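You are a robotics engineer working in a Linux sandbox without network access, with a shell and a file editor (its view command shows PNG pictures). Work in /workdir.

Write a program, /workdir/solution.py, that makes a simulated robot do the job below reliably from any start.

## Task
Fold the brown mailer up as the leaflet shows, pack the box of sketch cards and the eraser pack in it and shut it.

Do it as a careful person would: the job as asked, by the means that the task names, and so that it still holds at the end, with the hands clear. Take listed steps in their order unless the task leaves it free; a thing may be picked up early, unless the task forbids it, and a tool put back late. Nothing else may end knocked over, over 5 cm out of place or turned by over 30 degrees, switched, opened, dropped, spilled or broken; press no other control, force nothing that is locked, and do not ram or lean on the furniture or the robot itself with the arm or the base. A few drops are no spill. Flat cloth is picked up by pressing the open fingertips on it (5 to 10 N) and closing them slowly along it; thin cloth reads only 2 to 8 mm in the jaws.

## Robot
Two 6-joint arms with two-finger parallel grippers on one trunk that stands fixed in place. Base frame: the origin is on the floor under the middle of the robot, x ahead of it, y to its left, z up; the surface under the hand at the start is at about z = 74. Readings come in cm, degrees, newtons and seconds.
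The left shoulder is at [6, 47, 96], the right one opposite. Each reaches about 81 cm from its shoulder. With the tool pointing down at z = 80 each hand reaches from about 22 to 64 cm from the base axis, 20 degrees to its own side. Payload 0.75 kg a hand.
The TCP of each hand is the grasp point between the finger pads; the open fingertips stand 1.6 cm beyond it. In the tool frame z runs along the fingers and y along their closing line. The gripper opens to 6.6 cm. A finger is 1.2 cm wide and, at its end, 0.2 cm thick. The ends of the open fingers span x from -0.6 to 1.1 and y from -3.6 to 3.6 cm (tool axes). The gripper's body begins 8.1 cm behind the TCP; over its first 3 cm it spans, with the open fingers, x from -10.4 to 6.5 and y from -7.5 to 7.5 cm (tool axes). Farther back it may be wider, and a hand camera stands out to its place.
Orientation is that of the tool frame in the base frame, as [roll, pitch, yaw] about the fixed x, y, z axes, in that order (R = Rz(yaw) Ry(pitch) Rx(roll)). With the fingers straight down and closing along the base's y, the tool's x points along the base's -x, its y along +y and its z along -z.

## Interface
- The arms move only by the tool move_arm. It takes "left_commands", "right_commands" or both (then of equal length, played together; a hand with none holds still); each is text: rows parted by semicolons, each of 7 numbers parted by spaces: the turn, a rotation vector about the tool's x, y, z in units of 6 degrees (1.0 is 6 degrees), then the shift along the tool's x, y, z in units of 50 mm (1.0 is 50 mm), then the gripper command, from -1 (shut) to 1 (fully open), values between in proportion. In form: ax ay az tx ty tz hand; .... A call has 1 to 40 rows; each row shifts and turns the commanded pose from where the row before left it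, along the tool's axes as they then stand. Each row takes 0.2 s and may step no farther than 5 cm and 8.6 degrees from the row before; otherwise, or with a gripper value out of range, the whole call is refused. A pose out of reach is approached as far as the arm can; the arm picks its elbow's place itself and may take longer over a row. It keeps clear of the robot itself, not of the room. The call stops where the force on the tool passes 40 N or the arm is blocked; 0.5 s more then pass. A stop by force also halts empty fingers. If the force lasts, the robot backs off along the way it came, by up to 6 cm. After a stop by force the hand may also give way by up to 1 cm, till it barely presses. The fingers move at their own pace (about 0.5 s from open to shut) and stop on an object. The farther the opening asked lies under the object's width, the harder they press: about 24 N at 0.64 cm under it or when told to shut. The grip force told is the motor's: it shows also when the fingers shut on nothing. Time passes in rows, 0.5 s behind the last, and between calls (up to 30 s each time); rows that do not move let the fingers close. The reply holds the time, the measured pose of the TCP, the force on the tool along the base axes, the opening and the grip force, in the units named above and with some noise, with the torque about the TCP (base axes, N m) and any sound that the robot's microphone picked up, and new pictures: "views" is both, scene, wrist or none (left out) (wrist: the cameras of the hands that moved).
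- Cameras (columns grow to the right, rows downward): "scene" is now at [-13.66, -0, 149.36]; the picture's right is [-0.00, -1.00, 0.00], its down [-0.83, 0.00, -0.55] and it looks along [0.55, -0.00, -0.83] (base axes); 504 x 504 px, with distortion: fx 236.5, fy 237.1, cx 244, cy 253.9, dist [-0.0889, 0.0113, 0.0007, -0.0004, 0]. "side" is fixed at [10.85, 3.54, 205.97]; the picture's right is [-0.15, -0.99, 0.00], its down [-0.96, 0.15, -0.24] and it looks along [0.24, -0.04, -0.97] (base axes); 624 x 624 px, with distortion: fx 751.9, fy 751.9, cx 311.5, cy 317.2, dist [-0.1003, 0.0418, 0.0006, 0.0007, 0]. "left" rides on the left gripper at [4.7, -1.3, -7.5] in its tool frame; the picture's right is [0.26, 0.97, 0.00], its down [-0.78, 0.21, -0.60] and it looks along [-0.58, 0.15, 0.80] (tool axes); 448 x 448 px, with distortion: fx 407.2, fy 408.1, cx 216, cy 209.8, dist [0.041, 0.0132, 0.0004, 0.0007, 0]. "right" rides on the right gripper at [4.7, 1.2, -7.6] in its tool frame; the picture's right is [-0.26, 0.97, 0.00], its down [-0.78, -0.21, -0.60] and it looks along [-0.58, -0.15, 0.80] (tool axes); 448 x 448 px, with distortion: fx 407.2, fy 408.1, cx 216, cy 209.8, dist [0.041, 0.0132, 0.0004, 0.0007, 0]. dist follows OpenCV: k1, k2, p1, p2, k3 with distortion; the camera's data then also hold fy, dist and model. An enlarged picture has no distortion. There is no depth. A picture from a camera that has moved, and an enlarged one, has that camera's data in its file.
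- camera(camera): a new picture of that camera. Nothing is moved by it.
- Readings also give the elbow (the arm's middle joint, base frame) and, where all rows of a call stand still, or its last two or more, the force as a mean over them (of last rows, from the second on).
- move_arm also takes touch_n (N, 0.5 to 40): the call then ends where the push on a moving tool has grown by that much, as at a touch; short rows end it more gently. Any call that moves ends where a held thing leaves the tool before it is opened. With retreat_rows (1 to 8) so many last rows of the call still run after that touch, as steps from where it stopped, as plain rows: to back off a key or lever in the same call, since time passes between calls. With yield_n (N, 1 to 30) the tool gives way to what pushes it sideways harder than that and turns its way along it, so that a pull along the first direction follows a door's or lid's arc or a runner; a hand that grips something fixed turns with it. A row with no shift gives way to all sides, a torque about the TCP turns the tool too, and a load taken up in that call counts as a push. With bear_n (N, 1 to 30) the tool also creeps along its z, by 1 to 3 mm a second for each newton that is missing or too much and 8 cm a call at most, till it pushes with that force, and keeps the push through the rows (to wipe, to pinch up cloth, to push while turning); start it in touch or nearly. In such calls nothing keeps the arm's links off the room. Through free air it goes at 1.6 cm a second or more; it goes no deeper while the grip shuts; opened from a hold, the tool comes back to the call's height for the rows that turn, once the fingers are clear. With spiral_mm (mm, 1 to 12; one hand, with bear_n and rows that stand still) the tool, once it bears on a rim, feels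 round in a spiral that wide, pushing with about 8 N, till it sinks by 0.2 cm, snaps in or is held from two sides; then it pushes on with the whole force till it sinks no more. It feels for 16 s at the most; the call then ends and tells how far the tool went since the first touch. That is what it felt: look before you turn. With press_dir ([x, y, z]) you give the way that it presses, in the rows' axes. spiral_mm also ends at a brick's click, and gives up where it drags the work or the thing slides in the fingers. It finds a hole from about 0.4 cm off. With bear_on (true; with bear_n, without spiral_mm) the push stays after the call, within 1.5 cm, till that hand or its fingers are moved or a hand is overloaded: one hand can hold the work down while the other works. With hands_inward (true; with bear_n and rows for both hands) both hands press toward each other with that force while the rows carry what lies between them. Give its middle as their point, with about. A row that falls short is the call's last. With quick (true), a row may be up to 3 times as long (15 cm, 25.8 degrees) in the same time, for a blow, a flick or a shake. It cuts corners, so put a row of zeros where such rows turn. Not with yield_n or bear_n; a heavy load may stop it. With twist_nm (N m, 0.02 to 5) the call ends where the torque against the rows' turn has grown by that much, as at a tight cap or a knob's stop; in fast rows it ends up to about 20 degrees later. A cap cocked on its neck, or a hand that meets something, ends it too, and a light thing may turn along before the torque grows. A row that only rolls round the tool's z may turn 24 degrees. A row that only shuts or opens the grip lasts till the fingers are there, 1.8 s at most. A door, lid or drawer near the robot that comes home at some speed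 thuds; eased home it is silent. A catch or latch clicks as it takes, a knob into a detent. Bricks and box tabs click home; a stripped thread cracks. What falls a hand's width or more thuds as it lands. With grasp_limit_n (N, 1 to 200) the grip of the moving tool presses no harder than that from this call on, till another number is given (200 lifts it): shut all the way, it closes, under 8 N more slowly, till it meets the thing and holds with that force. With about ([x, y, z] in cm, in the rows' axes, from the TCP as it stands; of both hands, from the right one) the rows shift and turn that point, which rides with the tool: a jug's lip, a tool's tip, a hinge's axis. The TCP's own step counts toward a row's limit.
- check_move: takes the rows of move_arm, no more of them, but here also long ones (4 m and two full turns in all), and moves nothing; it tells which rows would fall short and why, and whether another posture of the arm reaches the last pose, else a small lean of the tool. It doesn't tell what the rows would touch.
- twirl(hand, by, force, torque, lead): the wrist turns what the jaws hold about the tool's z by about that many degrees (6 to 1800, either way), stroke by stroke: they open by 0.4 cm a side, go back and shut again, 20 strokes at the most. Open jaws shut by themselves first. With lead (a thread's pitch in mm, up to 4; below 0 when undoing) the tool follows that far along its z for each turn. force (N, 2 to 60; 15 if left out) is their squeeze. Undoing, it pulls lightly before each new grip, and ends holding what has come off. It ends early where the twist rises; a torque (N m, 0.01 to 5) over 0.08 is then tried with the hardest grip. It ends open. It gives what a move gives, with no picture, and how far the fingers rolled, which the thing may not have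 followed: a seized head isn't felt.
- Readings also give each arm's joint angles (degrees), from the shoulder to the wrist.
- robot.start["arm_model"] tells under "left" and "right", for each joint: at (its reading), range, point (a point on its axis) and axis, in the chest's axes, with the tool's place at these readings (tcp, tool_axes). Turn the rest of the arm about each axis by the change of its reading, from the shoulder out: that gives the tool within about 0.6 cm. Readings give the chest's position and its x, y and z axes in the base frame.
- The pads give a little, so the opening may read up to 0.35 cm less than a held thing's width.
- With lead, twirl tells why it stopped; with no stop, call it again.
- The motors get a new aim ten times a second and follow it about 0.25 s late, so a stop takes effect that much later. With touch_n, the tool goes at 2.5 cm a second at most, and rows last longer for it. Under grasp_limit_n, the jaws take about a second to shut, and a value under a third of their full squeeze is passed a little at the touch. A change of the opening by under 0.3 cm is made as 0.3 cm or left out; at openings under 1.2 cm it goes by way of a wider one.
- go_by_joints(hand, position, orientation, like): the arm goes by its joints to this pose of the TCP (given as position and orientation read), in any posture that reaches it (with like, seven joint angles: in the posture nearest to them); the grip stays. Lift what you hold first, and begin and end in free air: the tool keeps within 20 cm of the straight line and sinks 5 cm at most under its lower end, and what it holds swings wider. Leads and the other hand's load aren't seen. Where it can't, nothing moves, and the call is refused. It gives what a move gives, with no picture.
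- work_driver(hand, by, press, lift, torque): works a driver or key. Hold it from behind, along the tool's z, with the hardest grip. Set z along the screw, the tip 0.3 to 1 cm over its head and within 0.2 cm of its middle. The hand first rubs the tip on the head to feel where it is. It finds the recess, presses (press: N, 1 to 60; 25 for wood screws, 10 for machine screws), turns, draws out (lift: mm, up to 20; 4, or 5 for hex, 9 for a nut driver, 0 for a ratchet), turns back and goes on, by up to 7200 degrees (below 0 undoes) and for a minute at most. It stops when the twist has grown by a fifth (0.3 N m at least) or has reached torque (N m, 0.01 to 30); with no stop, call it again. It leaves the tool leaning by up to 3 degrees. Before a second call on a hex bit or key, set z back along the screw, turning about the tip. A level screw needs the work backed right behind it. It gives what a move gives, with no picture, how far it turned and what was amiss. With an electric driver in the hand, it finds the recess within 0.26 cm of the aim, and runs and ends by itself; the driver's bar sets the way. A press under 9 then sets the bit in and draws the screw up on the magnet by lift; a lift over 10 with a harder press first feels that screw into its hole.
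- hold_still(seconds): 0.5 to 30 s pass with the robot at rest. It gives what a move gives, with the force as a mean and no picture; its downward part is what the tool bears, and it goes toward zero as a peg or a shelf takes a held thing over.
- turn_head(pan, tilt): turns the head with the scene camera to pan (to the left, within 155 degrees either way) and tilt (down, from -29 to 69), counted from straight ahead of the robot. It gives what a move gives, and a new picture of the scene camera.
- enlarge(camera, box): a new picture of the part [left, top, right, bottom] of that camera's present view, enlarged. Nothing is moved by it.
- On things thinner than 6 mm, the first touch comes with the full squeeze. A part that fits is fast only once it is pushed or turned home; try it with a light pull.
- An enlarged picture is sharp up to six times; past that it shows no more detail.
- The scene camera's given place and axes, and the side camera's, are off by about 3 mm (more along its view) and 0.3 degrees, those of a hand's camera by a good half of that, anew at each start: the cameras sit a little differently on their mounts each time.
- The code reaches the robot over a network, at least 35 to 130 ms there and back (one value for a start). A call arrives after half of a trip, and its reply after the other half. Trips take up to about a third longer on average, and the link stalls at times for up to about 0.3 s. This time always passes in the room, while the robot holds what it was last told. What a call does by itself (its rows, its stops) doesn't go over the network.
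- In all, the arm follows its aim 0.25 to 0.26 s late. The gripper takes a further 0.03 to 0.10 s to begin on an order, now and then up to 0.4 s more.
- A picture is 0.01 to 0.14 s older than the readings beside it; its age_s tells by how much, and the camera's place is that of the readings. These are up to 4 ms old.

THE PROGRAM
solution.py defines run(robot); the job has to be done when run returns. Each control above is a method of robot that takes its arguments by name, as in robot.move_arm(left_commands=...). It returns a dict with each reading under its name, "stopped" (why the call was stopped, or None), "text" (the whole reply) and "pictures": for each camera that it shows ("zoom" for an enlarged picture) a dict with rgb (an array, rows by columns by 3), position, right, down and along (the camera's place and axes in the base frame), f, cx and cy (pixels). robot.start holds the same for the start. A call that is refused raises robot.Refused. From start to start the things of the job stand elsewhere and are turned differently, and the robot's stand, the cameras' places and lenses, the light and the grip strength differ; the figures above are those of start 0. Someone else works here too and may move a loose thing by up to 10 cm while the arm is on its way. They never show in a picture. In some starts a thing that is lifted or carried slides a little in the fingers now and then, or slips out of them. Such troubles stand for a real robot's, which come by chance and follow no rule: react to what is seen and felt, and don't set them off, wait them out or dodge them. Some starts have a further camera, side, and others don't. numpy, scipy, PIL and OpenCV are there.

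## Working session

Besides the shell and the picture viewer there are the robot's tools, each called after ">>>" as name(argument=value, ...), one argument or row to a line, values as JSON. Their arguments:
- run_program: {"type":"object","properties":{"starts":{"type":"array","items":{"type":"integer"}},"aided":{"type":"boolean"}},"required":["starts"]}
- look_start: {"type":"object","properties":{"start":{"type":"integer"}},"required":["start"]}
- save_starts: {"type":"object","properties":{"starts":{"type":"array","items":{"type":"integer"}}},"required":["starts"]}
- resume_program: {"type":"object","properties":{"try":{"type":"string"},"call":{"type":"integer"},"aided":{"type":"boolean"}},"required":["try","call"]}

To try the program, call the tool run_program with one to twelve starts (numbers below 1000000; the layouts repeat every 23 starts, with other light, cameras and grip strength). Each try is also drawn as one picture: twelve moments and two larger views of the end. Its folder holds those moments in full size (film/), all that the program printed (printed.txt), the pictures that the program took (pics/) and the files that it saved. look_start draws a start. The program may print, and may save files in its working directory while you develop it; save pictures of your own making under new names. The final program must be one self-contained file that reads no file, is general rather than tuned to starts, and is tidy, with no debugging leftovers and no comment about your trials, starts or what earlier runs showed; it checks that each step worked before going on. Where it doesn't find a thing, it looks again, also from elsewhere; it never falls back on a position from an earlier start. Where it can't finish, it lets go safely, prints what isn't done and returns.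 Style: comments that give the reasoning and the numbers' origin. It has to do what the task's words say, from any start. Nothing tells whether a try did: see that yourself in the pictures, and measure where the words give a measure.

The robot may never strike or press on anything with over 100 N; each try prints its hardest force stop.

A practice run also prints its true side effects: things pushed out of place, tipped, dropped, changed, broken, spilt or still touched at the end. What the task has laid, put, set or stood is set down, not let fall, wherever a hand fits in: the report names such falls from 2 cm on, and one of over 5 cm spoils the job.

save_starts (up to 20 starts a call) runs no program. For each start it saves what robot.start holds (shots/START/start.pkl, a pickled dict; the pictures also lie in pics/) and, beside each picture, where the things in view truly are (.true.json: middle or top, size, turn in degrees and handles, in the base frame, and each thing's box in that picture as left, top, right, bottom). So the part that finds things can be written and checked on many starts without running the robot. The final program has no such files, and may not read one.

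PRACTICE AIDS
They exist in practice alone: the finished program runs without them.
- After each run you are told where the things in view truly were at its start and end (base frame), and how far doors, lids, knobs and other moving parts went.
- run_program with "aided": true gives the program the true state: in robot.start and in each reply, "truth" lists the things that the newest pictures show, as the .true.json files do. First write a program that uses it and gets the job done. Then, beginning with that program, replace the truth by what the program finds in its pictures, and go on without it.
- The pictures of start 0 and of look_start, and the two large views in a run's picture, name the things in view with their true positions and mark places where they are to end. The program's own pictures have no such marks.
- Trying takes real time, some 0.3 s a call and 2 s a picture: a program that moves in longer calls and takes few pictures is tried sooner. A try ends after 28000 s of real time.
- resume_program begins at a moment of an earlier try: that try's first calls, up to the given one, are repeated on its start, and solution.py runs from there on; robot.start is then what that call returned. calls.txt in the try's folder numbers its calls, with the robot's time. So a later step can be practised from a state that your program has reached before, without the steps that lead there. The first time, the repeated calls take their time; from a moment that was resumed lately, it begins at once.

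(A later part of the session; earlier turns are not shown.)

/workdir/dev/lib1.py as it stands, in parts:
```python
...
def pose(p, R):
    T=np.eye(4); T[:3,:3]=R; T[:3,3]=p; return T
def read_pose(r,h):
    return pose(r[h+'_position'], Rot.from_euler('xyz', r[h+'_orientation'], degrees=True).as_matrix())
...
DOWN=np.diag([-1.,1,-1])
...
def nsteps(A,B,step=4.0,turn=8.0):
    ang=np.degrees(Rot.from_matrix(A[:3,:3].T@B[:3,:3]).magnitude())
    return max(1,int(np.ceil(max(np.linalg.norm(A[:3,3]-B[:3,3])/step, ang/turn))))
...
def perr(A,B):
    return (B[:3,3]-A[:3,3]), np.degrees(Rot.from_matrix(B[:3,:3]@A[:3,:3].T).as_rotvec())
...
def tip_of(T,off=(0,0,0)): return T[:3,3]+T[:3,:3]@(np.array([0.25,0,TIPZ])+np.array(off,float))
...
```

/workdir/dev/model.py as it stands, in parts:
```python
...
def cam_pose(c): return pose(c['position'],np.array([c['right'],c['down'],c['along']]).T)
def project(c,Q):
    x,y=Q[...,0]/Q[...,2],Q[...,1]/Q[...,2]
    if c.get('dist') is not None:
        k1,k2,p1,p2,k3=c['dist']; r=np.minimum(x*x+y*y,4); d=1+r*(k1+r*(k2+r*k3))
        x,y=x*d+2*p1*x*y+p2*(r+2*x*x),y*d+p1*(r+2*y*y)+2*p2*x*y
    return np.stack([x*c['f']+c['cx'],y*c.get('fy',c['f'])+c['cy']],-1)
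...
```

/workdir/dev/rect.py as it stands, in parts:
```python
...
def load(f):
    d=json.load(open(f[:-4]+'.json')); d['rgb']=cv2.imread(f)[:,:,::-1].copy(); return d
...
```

```bash
cd /workdir; python3 - <<'EOF'
exec(open('/workdir/dev/lib1.py').read()); exec(open('/workdir/dev/model.py').read())
am,M,log=pickle.load(open('runs/006_start8/log.pkl','rb'))
print([k for k in log[0]['r']])
print(log[0]['r']['text'][:500]); print(log[0]['cmd'], nsteps(pose([30,30,105],DOWN),log[0]['cmd']))
for l in log[:64:4]:
    D=l['cmd']@np.linalg.inv(read_pose(l['r'],'left')); D2=np.linalg.inv(l['cmd'])@read_pose(l['r'],'left')
    print(D[:3,3],np.degrees(Rot.from_matrix(D[:3,:3]).as_rotvec()),l['r']['left_joint angles'])
EOF
```

```text
['stopped', 'text', 't', 'left_position', 'left_orientation', 'left_force', 'left_torque', 'left_opening', 'left_finger_force', 'left_joint angles', 'left_elbow', 'left hand out of reach, approached as far as the arm can', 'right_position', 'right_orientation', 'right_force', 'right_torque', 'right_opening', 'right_finger_force', 'right_joint angles', 'right_elbow', "left joints allow a turn about the tool's z of", 'chest position', 'chest axes', 'head pan, tilt']
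t: 5.9
left_position: [45.13, 32.94, 91.18]
left_orientation: [140.1, 10.7, 35.3]
left_force: [-3.0, -0.9, 0.0]
left_torque: [0.0, 0.0, 0.1]
left_opening: 6.6
left_finger_force: 0.1
left_joint angles: [3.3, 8.8, 0.0, 119.2, 54.8, 46.2, -175.1]
left_elbow: [16.41, 46.41, 124.69]
left hand out of reach, approached as far as the arm can: row 19 (row 19: joint 6 at its end (1 is at the shoulder); short by 0.7 cm and 4.0 degrees)
right_position: [30.01, -30.08, 104.87]
right_orientation: [179.7, 0.0,
[[ 0.84  0.48  0.25 46.  ]
 [ 0.52 -0.59 -0.61 33.45]
 [-0.15  0.64 -0.75 90.74]
 [ 0.    0.    0.    1.  ]] 19
[ 2.61  4.12 -2.49] [ 0.56 -2.26 -3.5 ] [3.3, 8.8, 0.0, 119.2, 54.8, 46.2, -175.1]
[ 0.73  2.49 -1.78] [-0.1  -1.54 -3.51] [51.5, 22.1, 0.0, 97.9, 16.9, 56.4, 52.4]
[ 3.22  3.4  -2.01] [ 0.05 -2.82 -3.71] [16.4, 7.5, 0.0, 120.8, 33.9, 44.2, -114.4]
[ 2.4   4.25 -2.35] [ 0.49 -2.25 -3.71] [11.1, 17.5, 0.0, 95.7, 26.0, 70.3, -123.5]
[ 1.78  2.82 -2.2 ] [-0.01 -1.97 -3.57] [45.7, 13.5, 0.0, 111.4, -3.2, 44.1, -46.3]
[ 1.92  3.13 -2.01] [-0.11 -2.01 -3.83] [28.6, 39.1, 0.0, 73.4, 30.2, 70.7, -158.1]
[ 2.29  2.95 -1.71] [ 0.03 -2.48 -3.49] [30.2, 26.0, 0.0, 93.0, 14.6, 56.4, -101.3]
[ 1.75  2.47 -1.57] [-0.35 -2.07 -3.24] [38.2, 13.3, 0.0, 113.1, 13.6, 48.5, -57.1]
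[ 2.28  3.4  -2.28] [ 0.08 -2.25 -3.62] [34.7, 38.0, 0.0, 61.9, 11.6, 82.2, -115.0]
[ 1.9   1.7  -1.42] [-0.78 -2.31 -3.56] [43.0, 34.5, 0.0, 76.9, 1.8, 70.2, -75.7]
[ 1.17  2.06 -1.32] [-0.56 -1.85 -3.51] [51.8, 21.2, 0.0, 101.0, 16.9, 55.1, 44.2]
[ 1.66  3.07 -2.03] [-0.1  -1.91 -3.67] [47.8, 37.9, 0.0, 70.3, -0.5, 69.3, -113.6]
[ 2.04  2.56 -1.58] [-0.24 -2.03 -2.89] [41.3, 9.7, 0.0, 114.4, 6.0, 46.2, -51.4]
[ 1.01  2.77 -1.92] [-0.14 -1.74 -3.79] [48.3, 15.2, 0.0, 108.4, 10.3, 53.5, -13.3]
[ 1.39  2.65 -1.69] [-0.23 -1.95 -3.4 ] [54.5, 12.3, 0.0, 113.0, 2.9, 49.7, 6.1]
[ 2.28  3.93 -2.26] [ 0.37 -2.16 -3.77] [20.6, 10.1, 0.0, 119.4, 43.8, 36.0, -148.4]
```

```bash
cd /workdir; cat > dev/flatfit.py <<'EOF'
def flat_edges(step=0.35):
    s=20; im=np.zeros((45*s,45*s),np.uint8)
    px=lambda P:np.round((np.asarray(P)+[14,22])*s*16).astype(np.int32)
    for p in PANELS.values(): cv2.fillPoly(im,[px(p['poly'])],1,shift=4)
    for p in SLOTS: cv2.fillPoly(im,[px(p)],0,shift=4)
    at=lambda P:im[np.round((P[:,1]+22)*s).astype(int),np.round((P[:,0]+14)*s).astype(int)]
    P=[];N=[]
    for poly in [p['poly'] for p in PANELS.values()]+SLOTS:
        for a,b in zip(poly,np.roll(poly,-1,0)):
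            L=np.linalg.norm(b-a)
            if L<.6: continue
            n=max(1,int(L/step)); pts=a+(b-a)*((np.arange(n)+.5)/n)[:,None]; nr=np.array([b[1]-a[1],a[0]-b[0]])/L
            for sg in (1,-1):
                ok=(at(pts-sg*nr*.15)==1)&(at(pts+sg*nr*.15)==0)&(at(pts+sg*nr*.3)==0)
                P+=list(pts[ok]); N+=[sg*nr]*ok.sum()
    return np.array(P),np.array(N)
FLAT_P,FLAT_N=flat_edges()
def twist(x,c=np.zeros(3)):
    R=Rot.from_rotvec(x[3:6]).as_matrix(); return pose(x[:3]+c-R@c,R)
def chroma(rgb):
    f=cv2.GaussianBlur(rgb.astype(np.float32),(0,0),1.0); s=f.sum(2)+12
    return (f[...,0]-f[...,1])/s, s/3
def samp(im,uv): return cv2.remap(im,uv[...,0].astype(np.float32),uv[...,1].astype(np.float32),cv2.INTER_LINEAR,borderMode=cv2.BORDER_CONSTANT,borderValue=float('nan'))
def fit_flat(c,C,th=0.25,dbg=None):
    """C: mailer in camera frame"""
    ch,br=chroma(c['rgb']); Hh,Ww=ch.shape
    lo,hi=np.percentile(ch[br>50],[8,85]); mid=(lo+hi)/2
    tern=np.clip((ch-mid)/(hi-lo)*3,-1,1)*(br>45)
    pad=70; m=np.full((Hh+2*pad,Ww+2*pad),-1,np.float32)
    for p in PANELS.values():
        Q=xf(C,np.c_[p['poly'],np.full(len(p['poly']),th)])
        if Q[:,2].min()>2: cv2.fillPoly(m,[np.round(np.clip(project({**c,'dist':None},Q),-5000,5000)+pad).astype(np.int32)],1)
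    cc=cv2.matchTemplate(m,tern.astype(np.float32),cv2.TM_CCORR); iy,ix=np.unravel_index(cc.argmax(),cc.shape)
    C=twist(np.r_[0,0,0,(iy-pad)/c['f'],-(ix-pad)/c['f'],0])@C
    for rng in (25,18,12,8,5,4,3):
        P=np.c_[FLAT_P,np.full(len(FLAT_P),th)]; N=np.c_[FLAT_N,np.zeros(len(P))]
        eye=np.linalg.inv(C)[:3,3]; P[((eye-P)*N).sum(1)>0,2]=0
        Q=xf(C,P); uv=project(c,Q); t=project(c,xf(C,P+np.cross([0,0,1],N)*.05))-uv; o=project(c,xf(C,P+N*.05))-uv
        n=t[:,::-1]*[1,-1]; n/=np.linalg.norm(n,axis=1)[:,None]+1e-9; n*=np.sign((n*o).sum(1))[:,None]
        ok=(Q[:,2]>3)&(uv>3).all(1)&(uv<Ww-3).all(1); P,uv,n=P[ok],uv[ok],n[ok]
        ts=np.arange(-rng-2,rng+2.1,.5); L=uv[:,None]+ts[None,:,None]*n[:,None]
        v=samp(ch,L); b=samp(br,L); g=np.nan_to_num((v[:,:-8]-v[:,8:])*(np.minimum(b[:,:-8],b[:,8:])>32)*(v[:,8:]<mid)*(v[:,:-8]>mid))
        g2=np.nan_to_num(v[:,2:-6]-v[:,6:-2])*(g>(hi-lo)*.35)
        w=np.where(g2>g2.max(1,keepdims=True)*.8,g2,0); k=g2.argmax(1); w*=np.abs(np.arange(w.shape[1])-k[:,None])<5
        ok=g2.max(1)>0; d=(w*ts[4:-4]).sum(1)/(w.sum(1)+1e-9)
        P,n,tg=P[ok],n[ok],(uv+d[:,None]*n)[ok]
        if len(P)<20: return None,0,9
        Q=xf(C,P); cen=Q.mean(0)
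        f=lambda x:((project(c,xf(twist(x,cen),Q))-tg)*n).sum(1)
        o=least_squares(f,np.zeros(6),loss='cauchy',f_scale=max(.5,rng/5),x_scale=[1,1,1,.05,.05,.05]); C=twist(o.x,cen)@C
    r=f(o.x)
    if dbg is not None:
        im=c['rgb'].copy()
        for p in project(c,xf(C,P)): cv2.circle(im,tuple(np.round(p).astype(int)),1,(255,0,0),-1)
        dbg.append(im)
    return C,int((np.abs(r)<1.5).sum()),np.median(np.abs(r))
EOF
cat > dev/an4.py <<'EOF'
from scipy.optimize import least_squares
for f in ('lib1','model','flatfit'): exec(open(f'/workdir/dev/{f}.py').read())
out={};dbg=[]
for d in ('runs/006_start2','runs/006_start8'):
  am,M,log=pickle.load(open(d+'/log.pkl','rb'))
  for h in H:
    O=[]
    for l in log:
        if l['h']!=h or l['pic'] is None: continue
        c=l['pic']; Tc=cam_pose(c); C,n,e=fit_flat(c,np.linalg.inv(Tc)@M,dbg=dbg)
        if C is None: continue
        Tm=read_pose(l['r'],h); Tt=M@np.linalg.inv(C)@np.linalg.inv(Tc)@Tm
        q=np.array(l['r'][h+'_joint angles'])
        if d[-1]=='2': print(h[0],n,'%.2f'%e,'tip',tip_of(Tt)-tip_of(Tm),'rot',perr(Tm,Tt)[1],'tool',Tm[:3,:3].T@perr(Tm,Tt)[1],q[[0,1,3,4,5,6]].astype(int))
        O.append((n,e,Tm,Tt,q))
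    out[d,h]=(am[h],O)
pickle.dump(out,open('dev/cal.pkl','wb'))
cv2.imwrite('pics/m.png',np.vstack([np.hstack([cv2.resize(i,(300,300),interpolation=cv2.INTER_AREA) for i in dbg[k*5:k*5+5]]) for k in range(3)])[:,:,::-1])
EOF
time python3 dev/an4.py 2>&1 | grep -v -i warn
```

```text
l 216 0.23 tip [ 0.37  0.06 -0.72] rot [ 1.27  0.04 -2.25] tool [-0.56  1.22  2.21] [ 46   1 130  18  31   3]
l 148 0.25 tip [ 0.55  0.24 -0.84] rot [ 2.08 -0.63 -2.08] tool [-1.59  0.13  2.55] [ 57   6 128   5  19  58]
l 259 0.21 tip [-0.23 -0.36 -0.35] rot [ 0.39  0.93 -2.39] tool [ 1.93 -0.04  1.73] [  12   26   90   24   73 -115]
l 154 0.24 tip [ 0.4   0.31 -0.71] rot [ 1.31  0.01 -2.15] tool [-1.37  0.74  1.98] [ 50  21 101  13  53  29]
l 121 0.12 tip [-0.2   0.12 -0.57] rot [ 1.54  0.57 -2.03] tool [1.85 0.01 1.84] [  38   30   83   10   61 -116]
l 245 0.23 tip [ 0.69  0.1  -0.55] rot [ 2.14 -0.28 -1.53] tool [-0.6   1.28  2.23] [ 52 -11 140 -20  28   9]
l 125 0.19 tip [-0.38  0.04 -0.77] rot [ 1.46  0.65 -1.89] tool [ 1.76 -0.39  1.7 ] [  36   31   81   13   57 -124]
l 166 0.24 tip [ 0.46  0.45 -0.78] rot [ 1.47 -0.26 -2.16] tool [-1.63  0.02  2.06] [ 56  17 102  12  52  54]
l 267 0.23 tip [ 0.13 -0.11 -0.55] rot [ 1.11  0.85 -2.24] tool [1.29 1.13 2.01] [ 34   9 118  13  48 -64]
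l 287 0.23 tip [ 0.35  0.06 -0.6 ] rot [ 1.7   0.61 -1.85] tool [0.78 1.42 2.02] [ 44   1 120  -3  50 -46]
l 181 0.24 tip [ 0.41  0.08 -0.8 ] rot [ 1.38 -0.22 -2.26] tool [-0.98  0.9   2.3 ] [ 50   1 127  18  30  25]
l 242 0.22 tip [ 0.7   0.13 -0.53] rot [ 2.1  -0.31 -1.57] tool [-0.57  1.35  2.2 ] [ 55   0 135 -22  28   7]
l 222 0.23 tip [ 0.42  0.19 -0.68] rot [ 1.26  0.08 -2.25] tool [-0.94  1.11  2.12] [ 50   8 121  15  41  14]
l 217 0.24 tip [ 0.61  0.21 -0.69] rot [ 1.76 -0.18 -1.86] tool [-1.09  0.9   2.14] [ 53  -1 126  -3  41  21]
l 179 0.25 tip [ 0.67  0.4  -0.64] rot [ 1.55 -0.12 -1.87] tool [-1.37  0.59  1.92] [59 22 98 -1 57 33]
l 126 0.05 tip [-0.29  0.09 -0.48] rot [ 1.43  0.47 -2.1 ] tool [ 1.87 -0.03  1.78] [  35   37   72   14   68 -123]
r 41 0.84 tip [-0.85 -4.07 -4.  ] rot [17.47  8.56  1.97] tool [-18.27   2.5    6.52] [ 63   1 125 -23  33  62]
r 250 0.23 tip [ 0.05 -0.4  -0.53] rot [-1.4   2.41  3.13] tool [-2.82  0.17 -3.1 ] [ 41  19  95   0  60 -69]
r 187 0.18 tip [ 0.38 -0.7  -0.46] rot [-1.81  1.94  3.14] tool [-1.26  2.33 -3.14] [ 54  22  98  -1  55 -11]
r 230 0.23 tip [ 0.61 -0.79 -0.58] rot [-2.6  1.3  2.6] tool [ 0.61  2.5  -2.92] [ 60  11 115  -9  45  26]
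r 107 0.09 tip [-0.11 -0.56 -0.51] rot [-0.78  2.42  3.52] tool [-0.78 -3.01 -3.03] [  42   48   51   10   78 -144]
r 108 0.27 tip [ 0.   -0.14 -0.22] rot [0.9  0.94 3.75] tool [-0.27  2.51 -3.07] [ 40  24 102  38  54   9]
r 272 0.21 tip [ 0.29 -0.53 -0.64] rot [-1.87  1.54  3.1 ] tool [-0.49  2.59 -2.92] [ 50   0 127   3  39   3]
r 196 0.24 tip [ 0.48 -0.86 -0.44] rot [-2.01  1.75  3.09] tool [ 1.13  2.36 -3.13] [61 20 97 -1 60 41]
r 201 0.05 tip [-0.12 -0.12 -0.39] rot [-0.09  2.08  3.83] tool [-2.74 -1.08 -3.21] [ 31  28  85  16  64 -95]
r 177 0.26 tip [ 0.37 -0.66 -0.59] rot [-1.8   1.05  3.38] tool [ 1.73  2.04 -2.94] [ 59  19 106  11  36  54]
r 199 0.22 tip [ 0.23 -0.42 -0.89] rot [-2.64  1.77  2.56] tool [-2.7  -1.07 -2.87] [ 41  12 110  -7  32 -98]
r 284 0.03 tip [-0.13  0.52 -0.29] rot [0.88 1.1  4.  ] tool [-2.28 -1.7  -3.14] [   8   10  111   29   57 -114]
r 236 0.23 tip [-0.    0.08 -0.3 ] rot [0.59 0.49 3.89] tool [-0.02  2.6  -2.99] [ 42   4 125  47  40  13]
r 246 0.04 tip [ 0.03 -0.29 -0.62] rot [-1.44  2.03  3.22] tool [-2.78  0.14 -2.97] [ 38  13 107   4  46 -72]
r 184 0.23 tip [ 0.47 -0.76 -0.47] rot [-2.22  1.58  2.88] tool [ 0.18  2.63 -2.97] [ 60  17 106  -3  51  17]
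r 222 0.02 tip [-0.21 -0.07 -0.3 ] rot [0.22 2.26 3.76] tool [-2.48 -1.61 -3.25] [  26   27   81   14   74 -107]
real	0m3.499s
user	0m3.382s
sys	0m0.198s
```

View /workdir/pics/m.png

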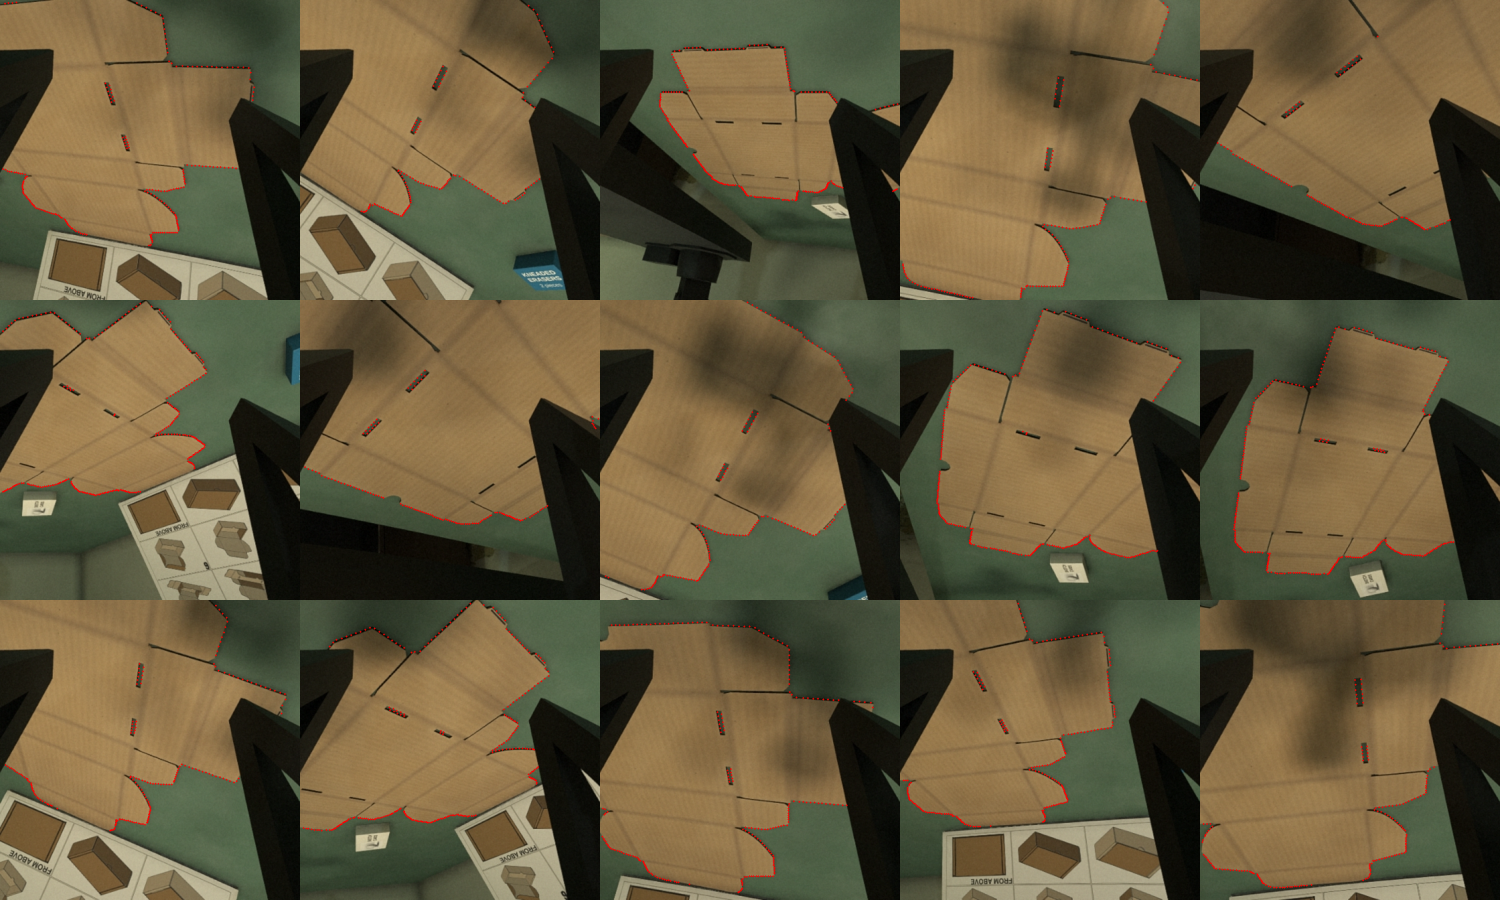

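```bash
cd /workdir; cat > dev/an5.py <<'EOF'
from scipy.optimize import least_squares
for f in ('lib1','model','flatfit'): exec(open(f'/workdir/dev/{f}.py').read())
out=pickle.load(open('dev/cal.pkl','rb'))
for (d,h),(am,O) in out.items():
    K=Kin(am,np.array([0,0,96.])); O=[o for o in O if o[0]>100 and o[1]<.4]
    Q=[K.ik(o[2],o[4][K.ix]) for o in O]
    def gt(q):
        T,J=K.fk(q,True); c=T[:3,3]-11*T[:3,2]-1.5*T[:3,0]
        return np.array([(J[:3,j]+np.cross(J[3:,j],c-T[:3,3]))[2] for j in range(6)])/30
    G=[gt(q) for q in Q]
    def res(x,use,raw=False):
        x=x*use; R=[]
        for o,q,g in zip(O,Q,G):
            T=twist(np.r_[x[12:14],0,0,0,x[14]/57.3],np.array([35,0,74.]))@K.fk(q+x[:6]-x[15:21]*g)@twist(np.r_[x[6:9],x[9:12]/57.3],np.array([4.7,0,-7.5]))
            R.append(np.r_[tip_of(T)-tip_of(o[3]),perr(T,o[3])[1]*.3])
        return np.array(R) if raw else np.r_[np.ravel(R),x[:6]*.005,x[6:9]*.15,x[9:12]*.15,x[12:14]*.5,x[14]*.1,x[15:]*.02]
    for name,use in (('off',np.r_[np.ones(6),np.zeros(15)]),('off+cam',np.r_[np.ones(15),np.zeros(6)]),('all',np.ones(21))):
        o=least_squares(res,np.zeros(21),args=(use,),loss='soft_l1',f_scale=.05)
        print(d[-2:],h,name,len(O),o.x[:6],o.x[6:12],o.x[12:15],o.x[15:],'res',res(o.x,use,True).std(0))
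EOF
time python3 dev/an5.py 2>&1 | grep -v -i warn
```

```text
t2 left off 16 [-0.31  1.56 -1.09 -0.82  1.02 -1.85] [0. 0. 0. 0. 0. 0.] [0. 0. 0.] [0. 0. 0. 0. 0. 0.] res [0.29 0.26 0.21 0.04 0.06 0.03]
t2 left off+cam 16 [-0.27  0.13 -0.02 -0.96  1.41 -1.41] [-0.29  0.1   0.54  0.08 -0.2  -0.01] [ 0.1 -0.3 -0.3] [0. 0. 0. 0. 0. 0.] res [0.06 0.03 0.06 0.02 0.03 0.02]
t2 left all 16 [-0.11  1.15 -1.49 -1.04  1.44 -1.24] [-0.3   0.11  0.47  0.11 -0.25 -0.01] [ 0.07 -0.11 -0.25] [ 0.   -0.49  1.19 -0.45  0.01 -1.58] res [0.03 0.05 0.05 0.03 0.03 0.02]
t2 right off 15 [-0.89  1.45 -1.37  0.75  2.72 -4.36] [0. 0. 0. 0. 0. 0.] [0. 0. 0.] [0. 0. 0. 0. 0. 0.] res [0.14 0.26 0.11 0.06 0.06 0.03]
t2 right off+cam 15 [-1.02  0.17 -0.07  0.66  2.63 -3.64] [-0.13 -0.07  0.4  -0.1  -0.15  0.  ] [0.13 0.41 0.82] [0. 0. 0. 0. 0. 0.] res [0.03 0.03 0.05 0.02 0.03 0.03]
t2 right all 15 [-1.07 -0.05  0.35  0.71  2.65 -3.64] [-0.13 -0.06  0.41 -0.08 -0.16  0.  ] [0.13 0.45 0.87] [ 0.    0.09 -0.36  0.8  -0.03 -0.61] res [0.03 0.03 0.04 0.02 0.03 0.03]
t8 left off 16 [-1.68  0.5  -0.43  4.33  1.37 -0.12] [0. 0. 0. 0. 0. 0.] [0. 0. 0.] [0. 0. 0. 0. 0. 0.] res [0.09 0.13 0.08 0.04 0.03 0.04]
t8 left off+cam 16 [-1.73 -0.03 -0.28  4.27  1.59  0.35] [-0.09 -0.01  0.37 -0.1  -0.03  0.  ] [-0.03  0.11 -0.39] [0. 0. 0. 0. 0. 0.] res [0.04 0.03 0.07 0.02 0.02 0.02]
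t8 left all 16 [-1.73  0.28 -0.08  4.36  1.63  0.29] [-0.08  0.    0.36 -0.13  0.01 -0.  ] [-0.04  0.13 -0.36] [ 0.   -0.18 -0.27  0.66 -1.18 -0.76] res [0.03 0.03 0.07 0.02 0.02 0.03]
t8 right off 16 [-0.62 -0.72  0.66  1.87 -0.48 -2.63] [0. 0. 0. 0. 0. 0.] [0. 0. 0.] [0. 0. 0. 0. 0. 0.] res [0.14 0.07 0.11 0.02 0.06 0.04]
t8 right off+cam 16 [-0.37 -0.18  0.22  1.8  -0.61 -2.35] [ 0.02  0.   -0.19  0.01 -0.08 -0.  ] [-0.07 -0.23  0.02] [0. 0. 0. 0. 0. 0.] res [0.1  0.04 0.07 0.02 0.06 0.04]
t8 right all 16 [-0.38 -0.26 -0.12  1.83 -0.62 -2.33] [ 0.01  0.01 -0.18  0.02 -0.09 -0.  ] [-0.06 -0.21  0.04] [-0.    0.02  0.43  0.56  0.34 -1.33] res [0.1  0.04 0.06 0.03 0.06 0.04]
real	0m11.667s
user	0m11.613s
sys	0m0.059s
```

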